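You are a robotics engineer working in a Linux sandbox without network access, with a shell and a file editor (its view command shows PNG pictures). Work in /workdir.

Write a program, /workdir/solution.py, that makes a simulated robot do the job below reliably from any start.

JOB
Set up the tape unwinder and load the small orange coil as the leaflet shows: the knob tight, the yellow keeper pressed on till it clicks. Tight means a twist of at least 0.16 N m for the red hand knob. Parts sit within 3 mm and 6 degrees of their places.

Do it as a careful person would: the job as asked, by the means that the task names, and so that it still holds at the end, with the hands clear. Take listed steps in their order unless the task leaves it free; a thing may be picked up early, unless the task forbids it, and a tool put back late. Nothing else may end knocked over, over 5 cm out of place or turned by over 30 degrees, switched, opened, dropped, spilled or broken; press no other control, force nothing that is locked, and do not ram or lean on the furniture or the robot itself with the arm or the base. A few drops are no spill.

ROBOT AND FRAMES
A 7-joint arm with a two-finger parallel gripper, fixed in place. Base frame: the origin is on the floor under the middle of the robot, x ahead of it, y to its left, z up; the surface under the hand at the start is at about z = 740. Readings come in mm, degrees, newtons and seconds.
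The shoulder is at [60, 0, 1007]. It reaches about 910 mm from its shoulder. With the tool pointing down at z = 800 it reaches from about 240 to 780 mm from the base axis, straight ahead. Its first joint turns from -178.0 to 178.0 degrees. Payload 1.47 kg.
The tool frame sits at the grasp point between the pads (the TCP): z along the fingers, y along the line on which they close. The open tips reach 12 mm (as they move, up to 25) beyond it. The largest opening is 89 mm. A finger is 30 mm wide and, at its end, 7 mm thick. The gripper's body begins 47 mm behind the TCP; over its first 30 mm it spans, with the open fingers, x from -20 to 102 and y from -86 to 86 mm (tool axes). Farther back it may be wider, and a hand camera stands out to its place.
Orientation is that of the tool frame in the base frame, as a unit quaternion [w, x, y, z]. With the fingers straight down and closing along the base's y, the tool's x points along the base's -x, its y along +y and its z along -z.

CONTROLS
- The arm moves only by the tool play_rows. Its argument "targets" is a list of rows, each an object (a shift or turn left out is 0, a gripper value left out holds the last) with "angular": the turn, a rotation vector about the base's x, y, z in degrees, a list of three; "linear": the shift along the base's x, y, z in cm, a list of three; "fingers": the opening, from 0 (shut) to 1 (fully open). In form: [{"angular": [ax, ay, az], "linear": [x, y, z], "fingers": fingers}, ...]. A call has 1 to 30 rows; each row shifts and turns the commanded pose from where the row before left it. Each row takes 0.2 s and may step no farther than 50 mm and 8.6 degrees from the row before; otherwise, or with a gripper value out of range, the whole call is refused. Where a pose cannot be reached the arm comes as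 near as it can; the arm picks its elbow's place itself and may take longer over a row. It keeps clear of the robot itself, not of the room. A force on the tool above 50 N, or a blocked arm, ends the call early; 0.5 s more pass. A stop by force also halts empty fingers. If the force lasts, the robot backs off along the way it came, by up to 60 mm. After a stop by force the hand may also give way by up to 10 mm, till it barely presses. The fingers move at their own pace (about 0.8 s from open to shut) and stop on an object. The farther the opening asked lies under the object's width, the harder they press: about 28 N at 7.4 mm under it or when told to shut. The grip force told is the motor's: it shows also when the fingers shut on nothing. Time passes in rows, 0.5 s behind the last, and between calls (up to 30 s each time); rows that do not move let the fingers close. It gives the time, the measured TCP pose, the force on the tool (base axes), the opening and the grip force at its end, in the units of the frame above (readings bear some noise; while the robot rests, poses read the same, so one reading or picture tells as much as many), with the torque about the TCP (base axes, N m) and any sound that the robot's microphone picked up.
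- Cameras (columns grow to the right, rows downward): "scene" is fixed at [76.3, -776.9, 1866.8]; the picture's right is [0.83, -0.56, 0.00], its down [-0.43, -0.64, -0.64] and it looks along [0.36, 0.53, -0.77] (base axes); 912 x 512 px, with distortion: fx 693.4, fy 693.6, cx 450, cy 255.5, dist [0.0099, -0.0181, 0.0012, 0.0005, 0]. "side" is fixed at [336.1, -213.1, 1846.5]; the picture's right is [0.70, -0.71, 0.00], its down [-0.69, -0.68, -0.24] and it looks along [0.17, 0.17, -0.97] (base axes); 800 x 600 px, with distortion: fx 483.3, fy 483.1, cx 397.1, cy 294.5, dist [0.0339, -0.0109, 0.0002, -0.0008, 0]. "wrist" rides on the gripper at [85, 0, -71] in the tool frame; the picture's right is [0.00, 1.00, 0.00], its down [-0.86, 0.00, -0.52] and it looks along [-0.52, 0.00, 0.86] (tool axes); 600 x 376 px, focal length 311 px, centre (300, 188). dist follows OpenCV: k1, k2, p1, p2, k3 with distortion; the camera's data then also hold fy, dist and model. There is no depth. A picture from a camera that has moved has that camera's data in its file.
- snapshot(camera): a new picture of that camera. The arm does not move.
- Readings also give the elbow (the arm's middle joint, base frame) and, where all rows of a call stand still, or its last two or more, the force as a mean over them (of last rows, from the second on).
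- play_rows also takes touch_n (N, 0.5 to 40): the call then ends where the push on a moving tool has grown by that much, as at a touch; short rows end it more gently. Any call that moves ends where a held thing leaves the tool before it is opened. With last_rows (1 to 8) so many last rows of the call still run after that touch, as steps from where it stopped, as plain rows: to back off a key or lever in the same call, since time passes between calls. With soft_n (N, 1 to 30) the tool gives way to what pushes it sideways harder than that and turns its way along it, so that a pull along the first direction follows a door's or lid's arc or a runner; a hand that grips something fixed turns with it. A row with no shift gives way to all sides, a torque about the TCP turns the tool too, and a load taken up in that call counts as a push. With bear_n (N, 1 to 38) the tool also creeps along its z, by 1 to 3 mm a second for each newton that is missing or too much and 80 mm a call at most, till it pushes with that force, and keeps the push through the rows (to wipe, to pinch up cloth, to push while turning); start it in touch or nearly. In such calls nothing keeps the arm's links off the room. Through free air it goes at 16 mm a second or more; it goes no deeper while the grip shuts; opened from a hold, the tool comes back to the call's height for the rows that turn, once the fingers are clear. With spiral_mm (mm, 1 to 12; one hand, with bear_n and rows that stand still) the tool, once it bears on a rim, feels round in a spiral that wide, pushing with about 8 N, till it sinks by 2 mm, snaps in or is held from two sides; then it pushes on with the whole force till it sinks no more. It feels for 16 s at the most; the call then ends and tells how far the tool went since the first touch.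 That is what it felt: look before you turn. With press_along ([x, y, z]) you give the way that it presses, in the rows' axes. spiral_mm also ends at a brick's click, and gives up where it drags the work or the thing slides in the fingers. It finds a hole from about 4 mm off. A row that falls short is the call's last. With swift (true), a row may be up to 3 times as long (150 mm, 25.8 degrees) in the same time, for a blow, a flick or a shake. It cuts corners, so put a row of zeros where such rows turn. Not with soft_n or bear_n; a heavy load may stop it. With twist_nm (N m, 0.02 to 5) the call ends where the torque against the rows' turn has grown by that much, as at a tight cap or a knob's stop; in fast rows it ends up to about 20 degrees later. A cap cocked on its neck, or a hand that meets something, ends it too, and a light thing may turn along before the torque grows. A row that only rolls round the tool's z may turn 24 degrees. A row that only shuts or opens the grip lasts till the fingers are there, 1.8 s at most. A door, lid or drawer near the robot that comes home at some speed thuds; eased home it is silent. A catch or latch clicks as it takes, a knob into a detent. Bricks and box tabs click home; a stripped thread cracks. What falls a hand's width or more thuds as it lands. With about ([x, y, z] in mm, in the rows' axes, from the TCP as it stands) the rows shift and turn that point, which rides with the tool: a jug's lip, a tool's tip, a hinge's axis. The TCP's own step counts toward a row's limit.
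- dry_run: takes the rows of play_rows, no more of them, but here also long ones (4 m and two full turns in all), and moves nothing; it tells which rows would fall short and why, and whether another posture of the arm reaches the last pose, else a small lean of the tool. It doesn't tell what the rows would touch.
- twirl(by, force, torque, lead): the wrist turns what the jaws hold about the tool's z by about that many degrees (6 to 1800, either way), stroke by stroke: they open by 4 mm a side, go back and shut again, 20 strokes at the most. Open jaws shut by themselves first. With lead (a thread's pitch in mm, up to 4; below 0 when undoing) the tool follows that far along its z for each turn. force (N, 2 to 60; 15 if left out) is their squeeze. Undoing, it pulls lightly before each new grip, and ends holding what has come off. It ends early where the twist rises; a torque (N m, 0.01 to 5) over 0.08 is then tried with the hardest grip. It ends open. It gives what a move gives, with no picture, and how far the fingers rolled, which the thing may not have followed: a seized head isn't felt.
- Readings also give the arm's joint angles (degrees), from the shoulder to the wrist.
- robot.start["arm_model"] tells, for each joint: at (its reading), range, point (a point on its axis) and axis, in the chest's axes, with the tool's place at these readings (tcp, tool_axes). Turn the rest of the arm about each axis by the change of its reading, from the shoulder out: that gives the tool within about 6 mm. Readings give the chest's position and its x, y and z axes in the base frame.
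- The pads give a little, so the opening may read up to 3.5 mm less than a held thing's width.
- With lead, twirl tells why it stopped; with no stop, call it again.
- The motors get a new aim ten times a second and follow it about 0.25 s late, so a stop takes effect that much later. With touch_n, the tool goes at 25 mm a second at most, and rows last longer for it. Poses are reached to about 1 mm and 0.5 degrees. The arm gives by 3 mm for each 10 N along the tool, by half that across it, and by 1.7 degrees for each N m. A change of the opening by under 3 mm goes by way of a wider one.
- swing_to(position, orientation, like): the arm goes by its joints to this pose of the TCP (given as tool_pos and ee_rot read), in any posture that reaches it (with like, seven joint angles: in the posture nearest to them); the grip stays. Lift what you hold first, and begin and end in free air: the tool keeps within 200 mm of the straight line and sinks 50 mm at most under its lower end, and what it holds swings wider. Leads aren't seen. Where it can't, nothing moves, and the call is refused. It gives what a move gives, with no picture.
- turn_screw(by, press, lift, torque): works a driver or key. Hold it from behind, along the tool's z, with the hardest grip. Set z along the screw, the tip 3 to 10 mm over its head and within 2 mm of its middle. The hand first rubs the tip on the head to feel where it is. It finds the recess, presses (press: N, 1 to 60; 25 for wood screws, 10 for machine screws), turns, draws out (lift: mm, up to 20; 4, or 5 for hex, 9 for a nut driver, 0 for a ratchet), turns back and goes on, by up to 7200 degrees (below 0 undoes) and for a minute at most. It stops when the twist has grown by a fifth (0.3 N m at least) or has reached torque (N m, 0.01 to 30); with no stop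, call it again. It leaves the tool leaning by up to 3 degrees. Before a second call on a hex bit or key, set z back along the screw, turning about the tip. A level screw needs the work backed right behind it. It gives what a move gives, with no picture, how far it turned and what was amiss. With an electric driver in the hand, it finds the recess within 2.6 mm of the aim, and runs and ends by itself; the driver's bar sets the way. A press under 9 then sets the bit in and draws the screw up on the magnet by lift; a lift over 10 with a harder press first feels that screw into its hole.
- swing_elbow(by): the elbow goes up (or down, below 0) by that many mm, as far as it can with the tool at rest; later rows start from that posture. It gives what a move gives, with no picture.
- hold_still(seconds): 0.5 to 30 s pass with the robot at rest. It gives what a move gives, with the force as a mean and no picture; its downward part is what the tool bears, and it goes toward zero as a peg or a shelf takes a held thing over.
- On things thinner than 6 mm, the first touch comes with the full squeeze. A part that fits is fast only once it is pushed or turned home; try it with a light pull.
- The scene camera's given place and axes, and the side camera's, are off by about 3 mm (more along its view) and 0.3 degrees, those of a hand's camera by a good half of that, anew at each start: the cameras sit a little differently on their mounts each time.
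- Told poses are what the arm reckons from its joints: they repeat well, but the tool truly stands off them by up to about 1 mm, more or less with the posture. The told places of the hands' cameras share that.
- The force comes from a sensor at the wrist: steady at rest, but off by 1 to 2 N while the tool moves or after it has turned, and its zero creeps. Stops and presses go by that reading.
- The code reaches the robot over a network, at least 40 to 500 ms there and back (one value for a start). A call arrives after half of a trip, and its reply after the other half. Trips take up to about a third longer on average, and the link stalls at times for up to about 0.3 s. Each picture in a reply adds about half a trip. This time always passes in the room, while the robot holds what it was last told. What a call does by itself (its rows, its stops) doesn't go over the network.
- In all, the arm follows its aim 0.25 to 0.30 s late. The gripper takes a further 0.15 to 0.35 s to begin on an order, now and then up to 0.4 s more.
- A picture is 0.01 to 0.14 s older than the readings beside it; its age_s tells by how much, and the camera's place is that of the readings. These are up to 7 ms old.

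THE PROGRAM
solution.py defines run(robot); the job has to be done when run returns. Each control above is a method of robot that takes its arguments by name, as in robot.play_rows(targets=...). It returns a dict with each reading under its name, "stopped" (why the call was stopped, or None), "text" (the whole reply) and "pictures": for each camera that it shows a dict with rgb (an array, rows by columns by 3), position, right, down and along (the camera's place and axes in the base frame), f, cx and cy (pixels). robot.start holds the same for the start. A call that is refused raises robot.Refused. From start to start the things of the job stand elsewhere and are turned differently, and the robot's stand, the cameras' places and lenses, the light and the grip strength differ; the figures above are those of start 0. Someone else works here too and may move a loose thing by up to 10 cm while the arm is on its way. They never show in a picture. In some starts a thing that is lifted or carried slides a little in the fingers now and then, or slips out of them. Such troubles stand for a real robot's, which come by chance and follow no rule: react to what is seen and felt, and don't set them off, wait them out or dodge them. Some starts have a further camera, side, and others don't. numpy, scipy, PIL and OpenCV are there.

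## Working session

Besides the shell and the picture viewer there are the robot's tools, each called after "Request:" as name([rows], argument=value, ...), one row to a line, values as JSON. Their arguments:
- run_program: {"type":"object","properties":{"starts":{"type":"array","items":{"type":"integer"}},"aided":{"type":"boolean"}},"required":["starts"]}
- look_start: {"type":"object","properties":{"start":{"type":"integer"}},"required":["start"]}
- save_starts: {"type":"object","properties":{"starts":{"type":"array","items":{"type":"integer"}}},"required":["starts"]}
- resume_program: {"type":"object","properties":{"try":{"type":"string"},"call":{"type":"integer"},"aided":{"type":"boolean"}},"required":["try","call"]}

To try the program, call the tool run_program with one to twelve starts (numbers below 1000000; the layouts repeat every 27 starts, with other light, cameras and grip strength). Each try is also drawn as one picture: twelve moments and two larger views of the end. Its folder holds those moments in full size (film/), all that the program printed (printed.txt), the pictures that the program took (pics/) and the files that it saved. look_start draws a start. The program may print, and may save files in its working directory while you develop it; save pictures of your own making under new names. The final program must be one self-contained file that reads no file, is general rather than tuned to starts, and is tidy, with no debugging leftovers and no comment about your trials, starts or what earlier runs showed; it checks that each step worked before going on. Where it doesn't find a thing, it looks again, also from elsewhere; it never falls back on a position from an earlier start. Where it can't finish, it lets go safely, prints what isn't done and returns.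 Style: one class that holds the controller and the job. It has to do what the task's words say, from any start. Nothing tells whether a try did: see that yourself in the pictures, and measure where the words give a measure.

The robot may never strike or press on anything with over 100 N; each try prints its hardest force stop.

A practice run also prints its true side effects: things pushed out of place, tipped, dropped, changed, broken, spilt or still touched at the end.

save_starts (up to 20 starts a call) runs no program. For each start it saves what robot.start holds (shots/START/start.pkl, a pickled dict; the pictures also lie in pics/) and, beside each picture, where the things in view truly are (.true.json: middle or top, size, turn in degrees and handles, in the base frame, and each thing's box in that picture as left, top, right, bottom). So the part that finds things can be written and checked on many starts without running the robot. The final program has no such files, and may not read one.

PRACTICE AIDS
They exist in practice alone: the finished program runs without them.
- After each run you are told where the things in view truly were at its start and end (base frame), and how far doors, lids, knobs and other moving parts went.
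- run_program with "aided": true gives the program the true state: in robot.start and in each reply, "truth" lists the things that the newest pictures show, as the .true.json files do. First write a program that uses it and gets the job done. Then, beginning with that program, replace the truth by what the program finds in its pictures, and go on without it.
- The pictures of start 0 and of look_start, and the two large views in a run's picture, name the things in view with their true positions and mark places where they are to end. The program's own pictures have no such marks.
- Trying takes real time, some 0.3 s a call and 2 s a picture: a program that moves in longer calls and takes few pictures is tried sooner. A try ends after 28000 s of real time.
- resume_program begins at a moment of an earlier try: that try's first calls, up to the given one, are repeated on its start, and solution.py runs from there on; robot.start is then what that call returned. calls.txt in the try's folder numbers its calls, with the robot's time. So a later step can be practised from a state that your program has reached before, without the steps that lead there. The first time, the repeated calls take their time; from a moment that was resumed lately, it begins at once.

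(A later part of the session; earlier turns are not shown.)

```bash
cd /workdir; cat dev/src/c_find.py dev/src/d_move.py dev/src/e_plan.py
```

```text
    # ---------------------------------------------------------------- finding things

    @staticmethod
    def cells(points):
        """The map's column and row at points."""
        return np.rint((np.asarray(points)[..., :2] - MAP_CORNER) / CELL).astype(np.int32)

    def on_table(self, point):
        """Tells whether a point lies over the table."""
        column, row = self.cells(point)
        return 0 <= column < MAP_SIZE[0] and 0 <= row < MAP_SIZE[1] and self.table[row, column] > 0

    def learn_table(self, views):
        """Takes the commonest tint of the pictures as the table's."""
        tints = np.vstack([view.colour[::4, ::4, :2].reshape(-1, 2) for view in views])
        self.table_tint = np.median(tints, axis=0)
        for _ in range(5):
            near = np.linalg.norm(tints - self.table_tint, axis=1) < 0.04
            self.table_tint = tints[near].mean(0)

    def likeness(self, view, colour):
        """How much each pixel looks like a colour."""
        red, yellow = np.moveaxis(view.colour[..., :2] - self.table_tint, 2, 0)
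        strength = np.hypot(red, yellow)
        light = view.colour[..., 2] - np.median(view.colour[..., 2][strength < 0.05])
        if colour in ("table", "print"):
            lines = np.hypot(*(slope[..., 0] for slope in view.slopes)) > 0.04
            busy = cv2.blur(4.0 * lines, (25, 25)).clip(0, 1)
            bare = (strength < 0.06) & (light > -0.8) & (busy < 0.2)
            return bare if colour == "table" else busy - bare
        if colour == "black":
            return np.clip((-0.7 - light) / 0.3, 0, 1) * (strength < 0.35)
        if colour == "white":
            return np.clip(2 * light - 6 * yellow, -0.3, 1.5) * (strength < 0.15)
        if colour == "steel":
            return np.clip(-10 * yellow + np.maximum(light, 0), -0.3, 1) * (strength < 0.25)
        hue, tolerance, least, most = HUES[colour]
        off = np.abs((np.degrees(np.arctan2(yellow, red)) - hue + 180) % 360 - 180)
        return (off < tolerance) & (strength > least) & (strength < most)

    def from_above(self, views, colour, level, others):
        """A map of where the views show a colour, at a level above the table."""
        total, count = (np.zeros(MAP_SIZE[::-1], np.float32) for _ in range(2))
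        plane = np.array([[CELL, 0, MAP_CORNER[0]], [0, CELL, MAP_CORNER[1]],
                          [0, 0, TABLE + level], [0, 0, 1]])
        for view in views:
            free = np.ones(view.size[::-1], np.float32)
            covers = [(FINGER, f) for f in view.fingers] + [(SHAPES[o.kind], o.pose) for o in others]
            for model, pose in covers:
                for solid in model.solids:
                    pixels = np.clip(self.project(view, carry(pose, solid))[0], -2e4, 2e4)
                    cv2.fillConvexPoly(free, cv2.convexHull(pixels.astype(np.int32)), 0.0)
            free = cv2.erode(free, np.ones((5, 5)))
            lens = np.array([[view.f, 0, view.centre[0]], [0, view.f, view.centre[1]], [0, 0, 1]])
            to_pixels = lens @ np.linalg.inv(view.camera)[:3] @ plane
            for layer, image in ((total, free * self.likeness(view, colour)), (count, free)):
                layer += cv2.warpPerspective(image.astype(np.float32), to_pixels, MAP_SIZE,
                                             flags=cv2.INTER_LINEAR | cv2.WARP_INVERSE_MAP)
        return total / np.maximum(count, 0.5)

    @staticmethod
    def resting(kind, rest):
        """The pose of a thing that rests on the table, over the origin."""
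        pose = rest @ shift(*-SHAPES[kind].middle * (1 if kind == "base" else Z))
        return shift(z=TABLE - carry(pose, SHAPES[kind].corners)[:, 2].min()) @ pose

    def guesses(self, kind, rest, shown, count):
        """The poses at which a thing's footprint best matches a map of its colour."""
        model, period = SHAPES[kind], KINDS[kind].period
        if rest is not UPRIGHT or kind == "base":
            period = 180
        elif kind in ("plate", "knob"):
            period = 0
        half = int(model.radius / CELL) + (16 if kind == "retainer" else 6)
        poses = [turn(Z, yaw) @ self.resting(kind, rest) for yaw in range(0, period or 1, 10)]
        matches = []
        for pose in poses:
            inside = np.zeros((2 * half + 1,) * 2, np.float32)
            for solid in model.solids:
                spots = np.rint(carry(pose, solid)[:, :2] / CELL).astype(np.int32) + half
                cv2.fillConvexPoly(inside, cv2.convexHull(spots), 1.0)
            around = cv2.dilate(inside, np.ones((11, 11))) - cv2.dilate(inside, np.ones((3, 3)))
            matches.append(cv2.filter2D(shown, -1, inside / inside.sum() - around / around.sum()))
        best, result = np.max(matches, axis=0), []
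        for _ in range(count):
            _, value, _, (column, row) = cv2.minMaxLoc(best)
            if value < 0.17:
                break
            pose = poses[int(np.argmax([match[row, column] for match in matches]))]
            result.append((value, shift(*MAP_CORNER + CELL * np.array([column, row])) @ pose))
            cv2.circle(best, (column, row), int(0.8 * model.radius / CELL), 0.0, -1)
        return result

    def settle(self, kind, pose, views, slack, others, spins=(0,)):
        """Fits a thing that rests on a level surface, trying some turns about its middle."""
        round_ = KINDS[kind].period == 0 and abs(pose[2, 2]) > 0.9
        swing = 0 if round_ else min(20, np.degrees(slack / SHAPES[kind].radius) + 4)
        centre = shift(*carry(pose, SHAPES[kind].middle))
        fits = [self.fit(kind, centre @ turn(Z, spin) @ np.linalg.inv(centre) @ pose, views,
                         (slack, slack, 0, 0, 0, swing), others) for spin in spins]
        return max(fits, key=lambda fit: fit.score)

    def detect(self, kind, views, others):
        """All the places where the views show a thing of a kind, the surest first."""
        about, found = KINDS[kind], []
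        shown = self.from_above(views, about.colour, about.level, others)
        for rest in about.rests:
            spins = {"base": (0, 180), "plate": range(0, 120, 10), "knob": (0, 20, 40),
                     "pin": (0, 180) if rest is LYING else (0,)}.get(kind, (0,))
            for value, pose in self.guesses(kind, rest, shown, about.count + 3):
                fit = self.settle(kind, pose, views, 7, others, spins)
                fit.rank = fit.score + 0.3 * value + 0.1 * (kind == "pin" and rest is LYING)
                if fit.rank > 0.55 and (kind == "base" or self.on_table(fit.pose[:3, 3])):
                    found.append(fit)
        found.sort(key=lambda fit: -fit.rank)
        kept = []
        for fit in found:
            centre = carry(fit.pose, SHAPES[kind].middle)
            if all(np.linalg.norm((centre - carry(k.pose, SHAPES[kind].middle))[:2])
                   > 0.85 * SHAPES[kind].radius for k in kept):
                kept.append(fit)
        return kept

    # ---------------------------------------------------------------- the arm

    def forward(self, joints):
        """The tool's pose at some joint angles, and a point and the axis of each joint."""
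        start = self.robot.start
        model, chest = start["arm_model"], np.array(start["chest axes"])
        pose, places, axes = np.eye(4), [], []
        for angle, point, axis in zip(joints - model["at"], model["point"], model["axis"]):
            point, axis = start["chest position"] + point @ chest, axis @ chest
            places.append(pose[:3, :3] @ point + pose[:3, 3])
            axes.append(pose[:3, :3] @ axis)
            step = turn(axis / np.linalg.norm(axis), angle)
            step[:3, 3] = point - step[:3, :3] @ point
            pose = pose @ step
        return pose @ self.first_pose, np.array(places), np.array(axes)

    @staticmethod
    def difference(start, goal):
        """The shift and the rotation vector from one pose to another."""
        spin = cv2.Rodrigues(goal[:3, :3] @ start[:3, :3].T)[0].ravel()
        return goal[:3, 3] - start[:3, 3], np.degrees(spin)

    def posture(self, goal, seed=None):
        """Joint angles that come nearest to a pose, with the elbow up unless a seed is given."""
        if seed is None:
            bearing = heading(goal[:3, 3] - 200 * goal[:3, 2])
            roll = (bearing - heading(goal[:3, 1]) - 90 + 180) % 360 - 180
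            seed = [bearing, 10, 0, 95, 0, 70, roll]
        joints = np.array(seed, float)
        low, high = np.minimum(JOINT_LIMITS[0], joints), np.maximum(JOINT_LIMITS[1], joints)
        for _ in range(30):
            pose, places, axes = self.forward(joints)
            move, spin = self.difference(pose, goal)
            error = np.r_[move, 4 * spin]
            if np.linalg.norm(error) < 0.5:
                break
            rates = np.c_[np.radians(np.cross(axes, pose[:3, 3] - places)), 4 * axes].T
            rates[:, 2] = 0
            step = rates.T @ np.linalg.solve(rates @ rates.T + 0.02 * np.eye(6), error)
            joints = np.clip(joints + step * min(1, 25 / np.abs(step).max()), low, high)
        return Record(joints=joints, places=places, reached=np.linalg.norm(error) < 1.0)

    def hand_points(self, tool, opening):
        """Points all over the fingers and the hand."""
        return np.vstack([carry(tool, HAND_POINTS)]
                         + [carry(finger, FINGER_POINTS) for finger in self.fingers(tool, opening)])

    def in_the_way(self, points, others, margin):
        """A thing that the points would come too near when lowered into place, or None."""
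        for other in others:
            model = SHAPES[other.kind]
            corners = carry(other.pose, model.corners)
            near = points[(points < corners.max(0) + margin).all(1)
                          & (points[:, :2] > corners[:, :2].min(0) - margin).all(1)]
            if len(near) and self.hidden(model, other.pose, near, near + 500 * Z, -margin).any():
                return other
        return None

    def command(self, control, **arguments):
        """Calls a control of the robot, and notes what was heard and whether a load was lost."""
        self.reading = getattr(self.robot, control)(**arguments)
        self.sounds += [row for row in self.reading["text"].splitlines() if row.startswith("heard")]
        if self.held and self.reading["width"] < self.held.width - 5:
            lost, self.held = self.held.thing, None
            lost.pose, lost.state = self.tool @ shift(z=20), "lost"
            raise RuntimeError(f"the {lost.kind} slipped out of the fingers")
        return self.reading["stopped"]

    def follow(self, poses, pace=45.0, opening=None, **guards):
        """Moves in straight lines through some poses; tells what stopped it, if anything did."""
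        rows, last = [], self.tool
        for pose in poses:
            move, spin = self.difference(last, pose)
            count = int(max(np.linalg.norm(move) / pace, np.linalg.norm(spin) / 8.0)) + 1
            rows += [{"linear": (move / count / 10).tolist(), "angular": (spin / count).tolist()}] * count
            last = pose
        if opening is not None:
            rows[0] = dict(rows[0], fingers=min(opening / 89.0, 1.0))
        for first in range(0, len(rows), 30):
            stopped = self.command("play_rows", targets=rows[first:first + 30], **guards)
            if stopped:
                return stopped
        return None

    def set_fingers(self, opening):
        """Opens the fingers to a width, or shuts them on what is between them."""
        self.command("play_rows", targets=[{"fingers": min(opening / 89.0, 1.0)}])

    def route(self, goal, opening):
        """The lowest clear way to a pose: straight up, across by the joints and straight down."""
        start, joints = self.tool, np.array(self.reading["joint angles"])
        others = [t for t in self.things if t.state not in ("held", "lost")]
        load = self.hand_points(np.eye(4), max(opening, self.reading["width"]))
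        if self.held:
            load = np.r_[load, carry(self.held.pose, cloud(SHAPES[self.held.thing.kind], 10))]
        for level, arch in ROUTES:
            ends = [shift(z=max(0, TABLE + level - carry(pose, load)[:, 2].min())) @ pose
                    for pose in (start, goal)]
            first, last = self.posture(ends[0], joints).joints, self.posture(ends[1]).joints
            fold = arch * (FOLDED - (first + last) / 2) * (0, 1, 0, 1, 1, 1, 0)
            span = (np.abs(last - first) + 2 * np.abs(fold)).max()
            count = int(max(np.linalg.norm(self.difference(*ends)[0]) / 28, span / 5.2)) + 2
            shares = 0.5 - 0.5 * np.cos(np.pi * np.arange(count + 1) / count)
            way = [self.forward(first + share * (last - first) + np.sin(np.pi * share) * fold)[0]
                   for share in shares]
            sweep = (carry(pose, load) for pose in way)
            if all(points[:, 2].min() > TABLE + 45 and not self.in_the_way(points, others, 16)
                   for points in sweep):
                return way + [goal]
        raise RuntimeError("there is no clear way for the hand")

    def travel(self, goal, opening=None):
        """Takes the hand to a pose in free air, over whatever is on the table."""
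        for _ in range(3):
            way = self.route(goal, opening or 0.0)
            if opening is not None and way[0][2, 3] > self.tool[2, 3] + 3:
                self.follow(way[:1])
            stopped = self.follow(way, opening=opening)
            if stopped:
                raise RuntimeError(f"the arm was stopped on its way: {stopped}")
            if abs(self.reading["joint angles"][2]) > 25:
                self.command("swing_elbow", by=150)
            move, spin = self.difference(self.tool, goal)
            if np.linalg.norm(move) < 6 and np.linalg.norm(spin) < 3:
                return
        raise RuntimeError("the arm does not get to where it has to be")

    def look(self):
        """Takes a picture with the hand camera, once the arm has come to rest."""
        self.command("hold_still", seconds=0.5)
        return self.digest(self.robot.snapshot(camera="wrist")["pictures"]["wrist"])

    def viewpoint(self, point, distance, tilt, roll=0.0):
        """The tool's pose at which the camera faces a point from a distance."""
        pose = turn(Z, heading(point) + roll) @ turn(Y, -tilt) @ DOWN
        return shift(*point - carry(pose @ self.seat, distance * Z)) @ pose

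    # ---------------------------------------------------------------- planning

    def others(self, *apart):
        """The things whose place is known, apart from the given ones."""
        return [thing for thing in self.things if thing.state not in ("held", "lost")
                and not any(thing is one for one in apart)]

    @staticmethod
    def lean(pose):
        """How far a pose's z axis is off the vertical."""
        return float(np.degrees(np.arccos(min(abs(pose[2, 2]), 1.0))))

    def grips(self, thing):
        """The ways to pinch a thing as it lies, the best first."""
        upright = abs(thing.pose[2, 2]) > 0.7
        foot = carry(thing.pose, SHAPES[thing.kind].corners)[:, 2].min()
        options = []
        for way in (GRIPS if upright else LYING_GRIPS).get(thing.kind, []):
            ends = carry(thing.pose, way.ends)
            contact = np.linspace(*ends, 21)
            spots = contact[:1] if upright else contact[::2]
            tip = self.tip(way.width)
            for side, tilt, spot in itertools.product((90, -90), TILTS, spots):
                tool = turn(Z, heading(thing.pose[:3, :3] @ way.across) + side) @ turn(Y, -tilt) @ DOWN
                end = spot + 10 * tool[:3, 2]
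                end[2] = foot + way.floor + 15 * abs(tool[2, 0])
                tool[:3, 3] = end - tip * tool[:3, 2]
                on_pad = carry(np.linalg.inv(tool), contact)
                share = np.mean((np.abs(on_pad[:, 0]) < 14.5) & (on_pad[:, 2] < tip - 0.5))
                cost = way.cost + abs(tilt) + 50 * (1 - share) + self.strain(tool)
                if share >= 0.3 and cost < np.inf:
                    options.append(Record(tool=tool, width=way.width, cost=cost))
        return sorted(options, key=lambda option: option.cost)

    def strain(self, tool):
        """The cost of a pose to the arm, stretched out or rolled far: infinite if out of reach."""
        wrist = tool[:3, 3] - 247 * tool[:3, 2] - self.shoulder
        along = wrist @ tool[:3, 2]
        reach = np.hypot(along, np.linalg.norm(wrist - along * tool[:3, 2]) - 76)
        roll = abs((heading(wrist) - heading(tool[:3, 1]) + 90) % 360 - 180)
        if reach > 647 or roll > 145 or tool[2, 2] > -0.2:
            return np.inf
        return 0.1 * roll + 0.3 * max(0, roll - 100) + 2 * max(0, reach - 622)

    def tightness(self, tool, opening, others):
        """The cost of the little room that the hand has at a pose: infinite if it won't fit."""
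        points = self.hand_points(tool, opening)
        body = points[:len(HAND_POINTS)]
        if body[:, 2].min() < TABLE + 9 or points[:, 2].min() < TABLE + 0.3:
            return np.inf
        cost = 0
        for margin, price in MARGINS:
            if not self.in_the_way(points, others, margin):
                break
            cost = price
        if cost == np.inf or (cost and self.in_the_way(body, others, 3.0)):
            return np.inf
        arm = self.posture(tool)
        links = np.linspace(arm.places[3], arm.places[5], 8)
        if (not arm.reached or links[:, 2].min() < TABLE + 70 or self.in_the_way(links, others, 62)
                or not self.posture(shift(z=HOVER) @ tool, arm.joints).reached):
            return np.inf
        return cost

    def best_placing(self, hold, width, targets, others, limit=np.inf):
        """The cheapest of some targets for a part that sits in the hand at hold."""
        back, best, patience = np.linalg.inv(hold), None, 0
        ways = [(target.cost + self.strain(target.pose @ back), target) for target in targets
                if self.lean(target.pose @ back) < target.lean]
        for cost, target in sorted(ways, key=lambda way: way[0]):
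            if cost + patience >= limit:
                break
            cost += self.tightness(target.pose @ back, width + RELEASE, others)
            patience += 2 * (best is not None)
            if cost < limit:
                best, limit = Record(**{**vars(target), "cost": cost}), cost
        return best

    def choose(self, thing, targets, others=None):
        """The best grip on a thing with which it can be brought to one of some targets."""
        others = self.others(thing) if others is None else others
        best, limit, patience = None, np.inf, 0
        for option in self.grips(thing):
            if option.cost + patience >= limit:
                break
            hold = np.linalg.inv(option.tool) @ thing.pose
            for play, price in ((14, 0), (7, 20)):
                tight = price + self.tightness(option.tool, option.width + play, others)
                if tight <= 40:
                    break
            cost = option.cost + tight
            if cost < limit:
                placing = self.best_placing(hold, option.width, targets, others, limit - cost)
                patience += 3 * (best is not None)
                if placing or not targets:
                    limit = cost + (placing.cost if placing else 0)
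                    best = Record(hold=hold, width=option.width, opening=option.width + play, cost=limit)
        return best

    def free_spots(self, thing, lying=False):
        """Poses for a thing on free table, where the hand can get at it from straight above.

        It stands upright there, or lies in a direction from which the wrist can stand it up.
        """
        size = np.linalg.norm(SHAPES[thing.kind].corners[:, :2], axis=1).max()
        free = self.table.copy()
        for other in self.others(thing):
            spots = self.cells(carry(other.pose, SHAPES[other.kind].corners))
            cv2.fillConvexPoly(free, cv2.convexHull(spots), 0)
        cv2.circle(free, self.cells(self.base.pose[:3, 3]).tolist(), int(125 / CELL), 0, -1)
        room = cv2.distanceTransform(free, cv2.DIST_L2, 5) * CELL - size
        grid = np.array(list(itertools.product(range(300, 720, 30), range(-600, 601, 30))))
        column, row = self.cells(grid).T
        reach = np.linalg.norm(grid - self.shoulder[:2], axis=1)
        cost = (0.05 * np.linalg.norm(grid - thing.pose[:2, 3], axis=1)
                + 0.5 * np.maximum(0, 80 - room[row, column]) + 0.05 * np.abs(reach - 560))
        cost[(room[row, column] < 35) | (reach < 330) | (reach > 655)] = np.inf
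        targets = []
        for _ in range(5):
            spot, price = grid[np.argmin(cost)], cost.min()
            if price == np.inf:
                break
            rest = self.resting(thing.kind, LYING if lying else UPRIGHT)
            targets += [Record(pose=shift(*spot) @ turn(Z, heading(spot) + yaw) @ rest,
                               cost=price, lean=15 if lying else 72, entry=0)
                        for yaw in (range(-60, 61, 30) if lying else range(0, 360, 20))]
            cost[np.linalg.norm(grid - spot, axis=1) < 100] = np.inf
        return targets
```

```bash
cd /workdir; cat dev/src/f_handle.py dev/src/g_job.py dev/hooks.py
```

```text
    # ---------------------------------------------------------------- keeping track of things

    def overlook(self, points, distance=450, tilt=31):
        """Takes pictures from high above some points of the table."""
        views = []
        for point in points:
            self.travel(self.viewpoint(np.array([*point[:2], TABLE]), distance, tilt), 89)
            views.append(self.look())
        return views

    def recognise(self, views, kinds=KINDS):
        """Finds in some views the things whose place is not known."""
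        for kind in kinds:
            missing = [t for t in self.things if t.kind == kind and t.state == "lost"]
            for thing, fit in zip(missing, self.detect(kind, views, self.others()) if missing else []):
                thing.pose, thing.state = fit.pose, "loose"
                self.read_bands(thing, views)

    def read_bands(self, thing, views):
        """Turns the coil's model so that its x axis runs through the two pale bands."""
        if thing.kind != "coil":
            return
        angles = np.arange(90) * np.pi / 45
        points, wave = carry(thing.pose, ring_of(71, 22, 90)), 0j
        for view in views:
            seen = self.in_sight(view, points, [])
            if seen.sum() > 45:
                column, row = np.rint(self.project(view, points[seen])[0]).astype(int).T
                red = view.colour[row, column, 0]
                wave += (np.maximum(np.median(red) - red - 0.05, 0) * np.exp(2j * angles[seen])).sum()
        pose = thing.pose @ turn(Z, np.degrees(np.angle(wave)) / 2)
        thing.pose = self.settle("coil", pose, views, 2, self.others(thing), (0, 180)).pose

    def survey(self):
        """Finds the unwinder, sets the camera right on it, and finds everything else."""
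        first = self.viewpoint(SURVEY[0], 450, 31)
        self.command("swing_to", position=first[:3, 3].tolist(), like=self.posture(first).joints.tolist(),
                     orientation=np.roll(Rotation.from_matrix(first[:3, :3]).as_quat(), 1).tolist())
        self.views = self.overlook(SURVEY)
        self.learn_table(self.views)
        self.recognise(self.views, ["base"])
        if self.base.state == "lost":
            self.views += self.overlook(SURVEY[::-1], 400, 20)
            self.recognise(self.views, ["base"])
        if self.base.state == "lost":
            raise RuntimeError("the unwinder is not to be seen")
        self.base.state = "fixed"
        self.find_table()
        self.find_leaflet()
        middle = carry(self.base.pose, (0, -65, 25))
        close = []
        for roll, tilt, distance in ((-100, 0, 290), (0, 31, 250), (0, 0, 250), (100, 0, 290)):
            self.travel(self.viewpoint(middle, distance, tilt, roll), 89)
            close.append(self.look())
        for slack in (5, 2):
            self.base.pose = self.fit("base", self.base.pose, close, (slack, slack, 0, 0, 0, 1),
                                      calibrate=True).pose
        self.recognise(self.views)

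    def find_table(self):
        """Maps the table's top: the outline of the bare patches around the unwinder."""
        bare = (self.from_above(self.views, "table", 0, []) > 0.5).astype(np.uint8)
        labels, _ = ndimage.label(cv2.morphologyEx(bare, cv2.MORPH_OPEN, np.ones((9, 9))))
        column, row = self.cells(carry(self.base.pose, ring_of(220, 0, 60, y=-60))).T
        around = labels[row.clip(0, MAP_SIZE[1] - 1), column.clip(0, MAP_SIZE[0] - 1)]
        cells = np.argwhere(np.isin(labels, around) & (labels > 0))[:, ::-1]
        if not len(cells):
            raise RuntimeError("the table is not to be seen")
        cv2.fillConvexPoly(self.table, cv2.convexHull(cells.astype(np.int32)), 1)

    def find_leaflet(self):
        """Finds the leaflet's board by the edge on which it stands, so that the hand keeps off it."""
        printed = self.from_above(self.views, "print", 0, [])
        offsets, matches = CELL * np.dstack(np.mgrid[-130:131, -130:131][::-1]), []
        for yaw in range(-30, 31, 3):
            ahead, along = np.moveaxis(offsets @ turn(Z, yaw)[:2, :2], 2, 0)
            inside = (np.abs(ahead - 17) < 35) & (np.abs(along) < 215)
            around = (np.abs(ahead + 10) < 32) & (np.abs(along) < 240) & ~inside
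            match = cv2.filter2D(printed, -1, inside / inside.sum() - 0.5 * around / around.sum())
            matches.append((*cv2.minMaxLoc(match)[1::2], yaw))
        _, cell, yaw = max(matches)
        pose = shift(*MAP_CORNER + CELL * np.array(cell), TABLE + 1.5) @ turn(Z, yaw)
        for spread in ((12, 35, 0, 0, 0, 3), (5, 12, 0, 0, 0, 1)):
            pose = self.fit("leaflet", pose, self.views, spread).pose
        self.things.append(Record(kind="leaflet", state="fixed", pose=pose))

    def search(self, thing):
        """Looks for a lost thing: where it was last, then over the whole table."""
        if thing.pose is not None:
            near = thing.pose[:3, 3] * min(1, 760 / np.linalg.norm(thing.pose[:2, 3]))
            self.recognise(self.overlook([near], 380), [thing.kind])
        for distance, tilt in ((450, 31), (400, 18)):
            if thing.state != "lost":
                return
            views = self.overlook(SURVEY, distance, tilt)
            for other in self.things:
                if other.state == "loose":
                    other.state = "lost"
            self.recognise(views)
        if thing.state == "lost":
            raise RuntimeError(f"the {thing.kind} is not to be found")

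    def spot(self, thing, view, slack=8):
        """Measures a resting thing closely; tells whether it is still there."""
        lying_pin = thing.kind == "pin" and self.lean(thing.pose) > 45
        fit = self.settle(thing.kind, thing.pose, [view], slack, self.others(thing),
                          (0, 180) if lying_pin else (0,))
        if fit.score < SURE:
            return False
        thing.pose = fit.pose
        return True

    # ---------------------------------------------------------------- taking and putting

    def grasp(self, thing, targets):
        """Gets hold of a thing so that it can go to one of the targets; tells whether there is a way."""
        for _ in range(4):
            plan = self.choose(thing, targets)
            if plan is None:
                return False
            hover = shift(z=HOVER) @ thing.pose @ np.linalg.inv(plan.hold)
            self.travel(hover, plan.opening)
            if thing.state == "loose" and not self.spot(thing, self.look()):
                thing.state = "lost"
                raise RuntimeError(f"the {thing.kind} is not where it was")
            goal = thing.pose @ np.linalg.inv(plan.hold)
            move, spin = self.difference(hover, shift(z=HOVER) @ goal)
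            if np.linalg.norm(move) < 3 and np.linalg.norm(spin) < 8:
                break
        else:
            raise RuntimeError(f"the {thing.kind} does not keep its place")
        self.follow([shift(z=42) @ goal], pace=20)
        self.follow([shift(z=6) @ goal], touch_n=5)
        if self.tool[2, 3] < goal[2, 3] + 9:
            self.follow([goal], touch_n=5)
        if self.tool[2, 3] > goal[2, 3] + 3:
            raise RuntimeError(f"the fingers met something over the {thing.kind}")
        self.set_fingers(0)
        if abs(self.reading["width"] - plan.width + 0.5) > 3.5 or not self.spot(thing, self.look(), 4):
            self.set_fingers(plan.opening)
            raise RuntimeError(f"the fingers did not get hold of the {thing.kind}")
        self.held = Record(thing=thing, pose=np.linalg.inv(self.tool) @ thing.pose, width=plan.width,
                           origin=Record(pose=thing.pose, cost=300, lean=90, entry=0))
        thing.state = "held"
        return True

    def take(self, thing, targets):
        """Picks a thing up so that it can go to one of the targets; tells whether there is a way."""
        if not self.grasp(thing, targets):
            return False
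        self.follow([shift(z=30) @ self.tool], pace=10)
        return True

    def check_hold(self, view):
        """Sees whether the held part has slid or tipped in the fingers, and allows for it."""
        kind, others = self.held.thing.kind, self.others()
        pose = view.tool @ self.held.pose
        pads = carry(view.tool, (0, 0, self.tip(self.held.width) - 8))
        pivot = shift(*pads) @ turn(Z, heading(view.tool[:3, 1]) - 90)
        sag = 5 if kind == "coil" else 0.5
        best = self.fit(kind, pose, [view], (0.1, 0.1, 0.1, 0, 0, 0), others, pivot)
        for spread, doubt in (((0.7, 0.3, 9, sag, 10, 0.5), 0.08), ((3, 0.3, 5, sag, 5, 2), 0.12),
                              ((8, 0.5, 9, sag, 20, 4), 0.2)):
            fit = self.fit(kind, best.pose if doubt < 0.2 else pose, [view], spread, others, pivot)
            if fit.score > max(best.score + doubt, SURE):
                best = fit
        self.held.pose = np.linalg.inv(view.tool) @ best.pose

    def put(self, targets):
        """Lowers the held part onto the best of some targets and lets go of it."""
        thing, width = self.held.thing, self.held.width
        target = self.best_placing(self.held.pose, width, targets, self.others())
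        if target is None:
            raise RuntimeError(f"the {thing.kind} cannot be brought to its place")
        self.travel(shift(z=target.entry + 14) @ target.pose @ np.linalg.inv(self.held.pose))
        self.check_hold(self.look())
        goal = target.pose @ np.linalg.inv(self.held.pose)
        self.follow([shift(z=target.entry + 12) @ goal])
        self.follow([shift(z=target.entry + 4) @ goal], pace=5, touch_n=4)
        if target.entry:
            self.insert(goal, max(3.5, target.entry / 3))
        else:
            self.follow([shift(z=-5) @ goal], touch_n=3)
        if thing.kind == "keeper" and target.entry:
            self.press_home()
        thing.pose = self.tool @ self.held.pose
        self.let_go(width + RELEASE)
        return target

    def insert(self, goal, near):
        """Lowers the held part till it is near its seat or on it, feeling its way past any rim."""
        def gap():
            return ((self.tool - goal) @ self.held.pose)[:3, 3]

        for radius in (3, 4, 5, 0):
            for push in (3, 6):
                self.follow([shift(z=-1.5) @ goal], touch_n=push)
                if gap()[2] < 3.5:
                    return
            if gap()[2] < near:
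                return
            if not radius:
                break
            rim = gap()[2]
            self.command("play_rows", targets=[{}] * 3, bear_n=5, spiral_mm=radius, press_along=[0, 0, -1])
            if gap()[2] < 3.5:
                return
            if gap()[2] < rim - 2:
                goal = shift(*gap()[:2]) @ goal
                self.follow([shift(z=gap()[2] + 0.5) @ goal])
            else:
                self.follow([shift(z=4) @ self.tool, shift(z=rim + 4) @ goal])
        raise RuntimeError(f"the {self.held.thing.kind} does not go into its place")

    def let_go(self, opening):
        """Opens the fingers and draws the hand straight up."""
        if self.held:
            self.held.thing.state, self.held = "loose", None
        self.set_fingers(opening)
        self.follow([shift(z=30) @ self.tool], pace=10)
        self.follow([shift(z=HOVER - 30) @ self.tool], pace=25)

    def move_aside(self, thing):
        """Moves a thing to free table, upright if it can; tells whether there is a way to."""
        for lying in (False, True) if self.lean(thing.pose) > 45 else (False,):
            spots = self.free_spots(thing, lying)
            if spots and self.take(thing, spots):
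                self.set_down(spots)
                return True
        return False

    def set_down(self, spots):
        """Stands the held thing on one of some free spots, or else back where it came from."""
        thing = self.held.thing
        pose = self.put(spots + [self.held.origin]).pose
        thing.pose = shift(*(thing.pose - pose)[:2, 3]) @ pose
        if not self.spot(thing, self.look()):
            thing.state = "lost"

    # ---------------------------------------------------------------- the job

    def part(self, kind):
        """The one thing of a kind."""
        return next(thing for thing in self.things if thing.kind == kind)

    def seats(self, kind):
        """The free places of a kind of part on the unwinder, with each turn it may have there."""
        step = STEPS[kind]
        origin = self.part(step.on).pose
        taken = [t.pose[:2, 3] for t in self.things if t.kind == kind and t.state == "placed"]
        targets = []
        for place in step.places:
            pose = origin @ shift(*place)
            if all(np.linalg.norm(pose[:2, 3] - other) > 10 for other in taken):
                for yaw in range(0, 360, KINDS[kind].period or 15):
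                    turned = pose @ turn(Z, yaw + (BANDS if kind == "coil" else 0))
                    targets.append(Record(pose=shift(z=step.short) @ turned, seat=turned, lean=22,
                                          entry=step.entry - step.short,
                                          cost=70 * (kind == "coil" and yaw % 180 > 0)))
        return targets

    def seated(self, thing, seat, view):
        """Tells whether a picture shows a part on its seat, and notes how it is turned there."""
        others = self.others(thing)
        if thing.kind == "pin":
            fit, axis = self.fit("pin", seat, [view], (6, 6, 0, 0, 0, 0), others), self.base.pose[:3, 3]
            if fit.score > SURE:
                seat = self.turn_plate(heading(fit.pose[:3, 3] - axis) - heading(seat[:3, 3] - axis)) @ seat
        turning = 12 * (thing.kind in ("plate", "retainer", "keeper", "knob"))
        play = 4 if thing.kind == "coil" else 0
        fit = self.fit(thing.kind, seat, [view], (1 + play, 1 + play, 5, 0, 0, turning), others)
        if fit.score < SURE or np.linalg.norm(fit.pose[:3, 3] - seat[:3, 3]) > 3 + play:
            return False
        thing.pose = shift(*seat[:3, 3]) @ turn(Z, heading(fit.pose[:3, 0]))
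        if play:
            self.spot(thing, view, play)
        return True

    def turn_plate(self, angle):
        """Notes that the plate has turned on its bearing with all that it carries; gives the turn."""
        step = self.base.pose @ turn(Z, angle) @ np.linalg.inv(self.base.pose)
        for thing in self.things:
            if thing.state == "placed" and "plate" in (thing.kind, STEPS[thing.kind].on):
                thing.pose = step @ thing.pose
        return step

    def confirm(self, thing, seat):
        """Looks whether a part is on its seat: from where the hand is, then from two more sides."""
        for roll in (None, 50, -50):
            if roll:
                self.travel(self.viewpoint(seat[:3, 3], 230, 10, roll), 89)
            if self.seated(thing, seat, self.look()):
                thing.state = "placed"
                return True
        return False

    def square_up(self, thing):
        """Centres the coil, or turns the plate or the retainer till it points as the leaflet shows."""
        for _ in range(3):
            origin = self.part(STEPS[thing.kind].on).pose
            off = (heading(thing.pose[:3, 0]) - heading(origin[:3, 0]) + 60) % 120 - 60
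            off *= thing.kind != "coil"
            seat = shift(*(origin - thing.pose)[:2, 3]) @ thing.pose @ turn(Z, -off)
            if abs(off) < 2.5 and np.linalg.norm((seat - thing.pose)[:2, 3]) < 1.5:
                return
            if not self.grasp(thing, [Record(pose=seat, cost=0, lean=25)]):
                return
            self.follow([shift(z=0.5) @ seat @ np.linalg.inv(self.held.pose)])
            thing.pose = seat
            self.let_go(self.held.width + RELEASE)
            if not self.confirm(thing, seat):
                raise RuntimeError(f"the {thing.kind} has left its place")

    def clear_for_plate(self):
        """Moves aside the parts that the plate would hit or shut in."""
        plate = self.part("plate")
        above = Record(kind="plate", pose=self.seats("plate")[0].seat)
        for thing in self.things:
            if thing.state == "loose" and thing.kind in GRIPS and thing is not plate:
                corners = carry(thing.pose, SHAPES[thing.kind].corners)
                gap = np.linalg.norm(corners[:, :2] - above.pose[:2, 3], axis=1).min() - 100
                if gap < 100:
                    others = self.others(thing, plate)
                    now, later = (self.choose(thing, [], o) for o in (others, others + [above]))
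                    if gap < 6 or (now and (not later or later.cost > now.cost + 35)):
                        self.fetch(thing, [])

    def fetch(self, thing, targets):
        """Picks a thing up for a seat, or else moves it, or what hems it in, to free table."""
        if targets and self.take(thing, targets):
            return True
        if self.move_aside(thing):
            return False
        near = sorted((t for t in self.others(thing) if t.state == "loose" and t.kind in GRIPS),
                      key=lambda t: np.linalg.norm(t.pose[:2, 3] - thing.pose[:2, 3]))
        for other in near[:4]:
            if self.choose(thing, self.free_spots(thing), self.others(thing, other)):
                if self.move_aside(other):
                    return False
        raise RuntimeError(f"there is no way to get hold of the {thing.kind}")

    def install(self, kind):
        """Puts one part of a kind in its place, trying again when something goes wrong."""
        trouble = None
        for _ in range(10):
            try:
                spare = [t for t in self.things if t.kind == kind and t.state != "placed"]
                thing = min(spare, key=lambda t: np.inf if t.state == "lost" else
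                            getattr(self.choose(t, []), "cost", 1e6))
                if thing.state == "lost":
                    self.search(thing)
                if kind == "plate":
                    self.clear_for_plate()
                if not self.fetch(thing, self.seats(kind)):
                    continue
                target = self.put(self.seats(kind))
                if not self.confirm(thing, target.seat):
                    thing.state = "lost"
                    raise RuntimeError(f"the {kind} is not seen in its place")
                return
            except RuntimeError as error:
                trouble = error
                self.recover(error)
        raise RuntimeError(str(trouble or f"the {kind} could not be brought within reach"))

    def recover(self, error):
        """Gets the hand up and empty after a step has failed."""
        print("Trouble:", error)
        try:
            self.follow([shift(z=HOVER) @ self.tool], pace=15)
            if self.held:
                self.set_down(self.free_spots(self.held.thing))
        except RuntimeError as further:
            print("Trouble:", further)
            if self.held:
                raise

    def tighten(self):
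        """Screws the knob down till it is tight."""
        knob = self.part("knob")
        grasp = shift(*knob.pose[:2, 3], knob.pose[2, 3] + 28) @ turn(Z, heading(self.tool[:3, 0])) @ DOWN
        self.travel(shift(z=40) @ grasp, 52)
        self.follow([shift(z=12) @ grasp], pace=10)
        self.follow([grasp], touch_n=5)
        for _ in range(8):
            stopped = self.command("twirl", by=900, force=15, torque=TIGHT, lead=1.25)
            if stopped:
                break
        self.let_go(55)
        seat = self.base.pose @ shift(z=82.5) @ turn(Z, heading(knob.pose[:3, 0]))
        view = self.look()
        down = any(self.seated(knob, seat @ turn(Z, yaw), view) for yaw in (0, 15, 30, 45))
        if not (down and stopped and "torque" in stopped):
            raise RuntimeError("the knob did not come tight")

    def press_home(self):
        """Presses the held keeper down till it clicks."""
        for force in (10, 20, 30):
            self.command("play_rows", targets=[{}] * 5, bear_n=force, press_along=[0, 0, -1])
            if any("snap" in sound or "click" in sound for sound in self.sounds):
                return
        raise RuntimeError("the keeper does not click")

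    def run(self):
        """Does the whole job, and says what is left undone if it cannot."""
        to_do = [kind for kind, step in STEPS.items() for _ in step.places]
        try:
            self.survey()
            while to_do:
                self.sounds.clear()
                self.install(to_do[0])
                if to_do[:2] == ["pin", "coil"]:
                    self.square_up(self.part("plate"))
                if to_do[0] in ("coil", "retainer"):
                    self.square_up(self.part(to_do[0]))
                if to_do[0] == "knob":
                    self.tighten()
                to_do.pop(0)
            print("The unwinder is set up and loaded.")
        except (RuntimeError, self.robot.Refused) as error:
            print(f"Not done: {', '.join(to_do)} ({error}).")
        self.follow([shift(z=60) @ self.tool], pace=20)


def run(robot):
    """Sets up the tape unwinder."""
    Unwinder(robot).run()


# ---- development hooks
import pickle, time, traceback
np.set_printoptions(precision=1, suppress=True, linewidth=200)
NAMES={'thrust bearing':'bearing','coil plate':'plate','centring pin':'pin','small orange tape coil':'coil','three-armed coil retainer':'retainer','red hand knob':'knob','white guide roller':'roller','yellow roller keeper':'keeper'}
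def desc(p): return f"({p[0,3]:.1f},{p[1,3]:.1f},{p[2,3]:.1f}) y{heading(p[:3,0]):.0f} t{Unwinder.lean(p):.1f}"
class Dev(Unwinder):
    n=0; calls=0; logf=None; last_truth=[]
    def log(s,*a):
        if s.logf is None: s.logf=open('log.txt','w')
        print(f"[{s.calls} {s.reading['clock']:.0f}s]",*a,file=s.logf,flush=True)
    def state(s):
        return dict(things=[dict(vars(t)) for t in s.things],mount=s.mount,tint=s.table_tint,held=None if not s.held else (s.held.thing.kind,s.held.pose,s.held.width),start={k:v for k,v in s.robot.start.items()} if s.n==0 else None)
    def look(s):
        s.calls+=1; Unwinder.command(s,'hold_still',seconds=0.5)
        r=dict(s.robot.snapshot(camera='wrist')); s.calls+=1
        r['state']={k:v for k,v in s.reading.items() if k!='pictures'}; r['extra']=s.state()
        pickle.dump(r,open(f'v{s.n:02d}.pkl','wb')); s.last_truth=r.get('truth',[]); s.n+=1
        s.log('look',s.n-1,desc(s.tool))
        return s.digest(r['pictures']['wrist'])
    def truth_near(s,kind,pose):
        c=carry(pose,SHAPES[kind].middle); o=[t for t in s.last_truth if NAMES.get(t['name'])==kind]
        if not o: return ''
        t=min(o,key=lambda t:np.linalg.norm(t['centre']-c)); return f"est-true {c-t['centre']} tilt {t['tilt']}"
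    def command(s,control,**k):
        s.calls+=1
        try: return super().command(control,**k)
        finally:
            r=s.reading; ex=[x for x in r['text'].split('\n') if x.split(':')[0] not in ('clock','tool_pos','ee_rot','wrist_force','torque','width','grip_force','joint angles','elbow','chest position','chest axes',"joints allow a turn about the tool's z of",'mean force')]
            s.log('   ',control if control!='play_rows' else len(k['targets']),{a:b for a,b in k.items() if a in('touch_n','bear_n','spiral_mm','by')} or '',desc(s.tool),'w',r['width'],'F',np.array(r['wrist_force']),'J',np.array(r['joint angles']).round(0).astype(int),' '.join(ex)[:260])
    def fit(s,kind,pose,views,spread,*a,**k):
        r=super().fit(kind,pose,views,spread,*a,**k)
        if len(views)==1 and not getattr(s,'quiet',0) or k.get('calibrate'): s.log('  fit',kind,spread,desc(r.pose),'d',r.pose[:3,3]-pose[:3,3],f'score {r.score:.2f} shown {r.shown:.2f}',s.truth_near(kind,r.pose),np.round(s.mount,2).tolist() if k.get('calibrate') else '')
        return r
    def detect(s,kind,views,others):
        s.quiet=1; r=super().detect(kind,views,others); s.quiet=0
        s.log('detect',kind,'; '.join(f'{desc(f.pose)} {f.score:.2f}/{f.rank:.2f}' for f in r)); return r
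    def take(s,thing,targets):
        s.log('TAKE',thing.kind,desc(thing.pose),'seat' if targets[0].entry else 'aside'); r=super().take(thing,targets); s.log('took',r); return r
    def put(s,targets):
        s.log('PUT',s.held.thing.kind); r=super().put(targets); s.log('put at',desc(r.pose),round(r.cost)); return r
    def square_up(s,t):
        s.log("SQUARE",t.kind,desc(t.pose)); super().square_up(t)
    def recover(s,e):
        s.log('TROUBLE',e); super().recover(e)
def run(robot):
    d=Dev(robot)
    try: d.run()
    except Exception: print(traceback.format_exc()[-900:])
    d.log('END'); print('clock',d.reading['clock'],'pictures',d.n)
```

```bash
cd /workdir; for r in runs/016_start*; do grep -n -B4 "TROUBLE.*slipped" $r/log.txt | cut -c1-200 | sed "s|^|${r#runs/016_} |"; done; cat dev/v.py; cat dev/brief.sh; nproc
```

```text
start10 196-[153 232s]     4  (582.0,-622.3,800.6) y-75 t38.1 w 32.5 F [ 0.  -0.3 -3.7] J [-38  65 -16  60 -14  24  45] 
start10 197-[153 232s] took True
start10 198-[153 232s] PUT coil
start10 199-[154 235s]     30  (657.5,-441.2,875.5) y-54 t35.9 w 0.0 F [-1.3 -1.7 -0.2] J [-30  40  -7  90 -18  16  35] stopped in row 13: the held thing left the tool; the commanded pose is now the measured 
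start10 200:[154 235s] TROUBLE the coil slipped out of the fingers
start3 391-[303 596s]     4  (414.7,-457.9,797.9) y-28 t0.0 w 22.0 F [-0.2  0.3 -0.1] J [-39  34 -15 101  11  47 -31] 
start3 392-[303 596s] took True
start3 393-[303 596s] PUT keeper
start3 394-[304 600s]     13  (555.3,-272.3,863.2) y-1 t0.2 w 0.0 F [ 0.6  1.1 -0.2] J [-23  24  -7 102   4  54 -30] stopped in row 12: the held thing left the tool; the commanded pose is now the measured on
start3 395:[304 600s] TROUBLE the keeper slipped out of the fingers
start7 74-[65 111s]     1  (475.8,37.5,778.7) y-9 t0.2 w 32.0 F [-0.4  0.  -0.1] J [-12  11  17 140  -7  29  19] 
start7 75-[67 112s] look 16 (475.9,37.4,778.7) y-9 t0.2
start7 76-[67 112s]   fit plate (4, 4, 0, 0, 0, np.float64(6.255582029233972)) (475.6,38.0,740.0) y111 t0.0 d [-0.   0.3 -0. ] score 0.75 shown 0.66 est-true [-0.4  1.  -0. ] tilt 0 
start7 77-[68 114s]     4  (476.3,37.6,809.1) y-9 t0.3 w 0.0 F [-0.1 -0.1 -0.1] J [-13   6  18 140  -3  34  17] 
start7 78:[68 114s] TROUBLE the plate slipped out of the fingers
start7 --
start7 211-[168 250s]     4  (673.9,-471.5,799.5) y-6 t19.9 w 33.6 F [-0.3  0.5 -4.1] J [-42  65   3  49  11  50 -41] 
start7 212-[168 250s] took True
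start7 213-[168 250s] PUT coil
start7 214-[169 254s]     30  (677.8,-386.6,883.2) y-43 t8.9 w 0.0 F [ 0.4  0.4 -0.1] J [-29  54  -8  53  10  65   6] stopped in row 17: the held thing left the tool; the commanded pose is now the measured o
start7 215:[169 254s] TROUBLE the coil slipped out of the fingers
"""offline helpers"""
import sys,pickle,glob,json,time,numpy as np,cv2,types
from PIL import Image,ImageDraw
np.set_printoptions(precision=2,suppress=True,linewidth=170)
S=types.ModuleType('S')
src=''.join(open(f).read() for f in sorted(glob.glob('/workdir/dev/src/*.py')))
open('/workdir/dev/_all.py','w').write(src)
exec(compile(src,'/workdir/dev/_all.py','exec'),S.__dict__)
globals().update({k:v for k,v in S.__dict__.items() if not k.startswith('__')})
def toolpose(st):
    q=st['ee_rot']; T=np.eye(4); T[:3,:3]=Rotation.from_quat([q[1],q[2],q[3],q[0]]).as_matrix(); T[:3,3]=st['tool_pos']; return T
_s=pickle.load(open('/workdir/shots/0/start.pkl','rb')); _c=_s['pictures']['wrist']; _C=np.eye(4); _C[:3]=np.c_[_c['right'],_c['down'],_c['along'],_c['position']]; CAMT=np.linalg.inv(toolpose(_s))@_C
def mk(start=0):
    return Unwinder(Record(start=pickle.load(open(f'/workdir/shots/{start}/start.pkl','rb'))))
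def load(u,run,name):
    r=pickle.load(open(f'/workdir/runs/{run}/{name}.pkl','rb')); st=r.get('state'); c=r['pictures']['wrist']
    if st is None:
        C=np.eye(4); C[:3]=np.c_[c['right'],c['down'],c['along'],c['position']]; T=C@np.linalg.inv(CAMT); q=Rotation.from_matrix(T[:3,:3]).as_quat(); st=dict(tool_pos=C[:3,3]-T[:3,:3]@[85,0,-70]-[.37,-.8,-.05],ee_rot=q[[3,0,1,2]],width=88.8)
    u.reading=st; v=u.digest(r['pictures']['wrist']); v.rgb=r['pictures']['wrist']['rgb']; v.truth=r.get('truth',[]); v.name=name; v.extra=r.get('extra'); return v
NAMES={'thrust bearing':'bearing','coil plate':'plate','centring pin':'pin','small orange tape coil':'coil','three-armed coil retainer':'retainer','red hand knob':'knob','white guide roller':'roller','yellow roller keeper':'keeper'}
def truepose(t):
    k=NAMES.get(t['name']); c=np.array(t['centre'],float); yaw=t['yaw']+(90 if k in('plate','retainer','keeper') else 0)
    if k is None: return None,None
    if t['tilt']>45: return k,shift(*c)@turn(Z,yaw)@turn(Y,90)@shift(*-SHAPES[k].middle)
    m=SHAPES[k].middle
    return k,shift(*c)@turn(Z,yaw)@shift(*-m)
def draw(u,v,items,k=3,crop=True,others=(),pad=14):
    pts=[u.project(v,u.outline(kind,pose,v,others)[0])[0] for kind,pose in items]
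    a=np.vstack(pts)
    if crop and len(a): x0,y0=np.maximum(a.min(0)-pad,0).astype(int); x1,y1=np.minimum(a.max(0)+pad,v.size).astype(int)
    else: x0=y0=0;x1,y1=v.size
    if k>20: k=k/max(x1-x0,y1-y0)
    im=Image.fromarray(v.rgb[y0:y1,x0:x1]).resize((int((x1-x0)*k),int((y1-y0)*k)),Image.BICUBIC); d=ImageDraw.Draw(im)
    for p in a:
        x,y=(p-(x0,y0)+.5)*k; d.rectangle([x-.6,y-.6,x+.6,y+.6],fill=(0,255,0))
    return im
def tile(ims,fn='/workdir/dev/z.png',cols=None):
    cols=cols or len(ims); W=max(i.width for i in ims);H=max(i.height for i in ims)
    out=Image.new('RGB',(W*cols,H*((len(ims)+cols-1)//cols)))
    for i,m in enumerate(ims): out.paste(m,((i%cols)*W,(i//cols)*H))
    out.save(fn)
def desc(p): return f"({p[0,3]:.1f},{p[1,3]:.1f},{p[2,3]:.1f}) yaw {heading(p[:3,0]):.1f} tilt {np.degrees(np.arccos(np.clip(p[2,2],-1,1))):.1f}"
#!/bin/sh
# brief.sh RUNPREFIX : troubles and ends
for d in /workdir/runs/$1*; do echo "== $(basename $d): $(tail -1 $d/log.txt | cut -c1-40) spirals $(grep -c spiral_mm $d/log.txt)"; grep "TROUBLE\|aside" $d/log.txt | cut -c1-150; grep -v "^Trouble\|^clock" $d/printed.txt | tail -4 | cut -c1-200; done
2
```

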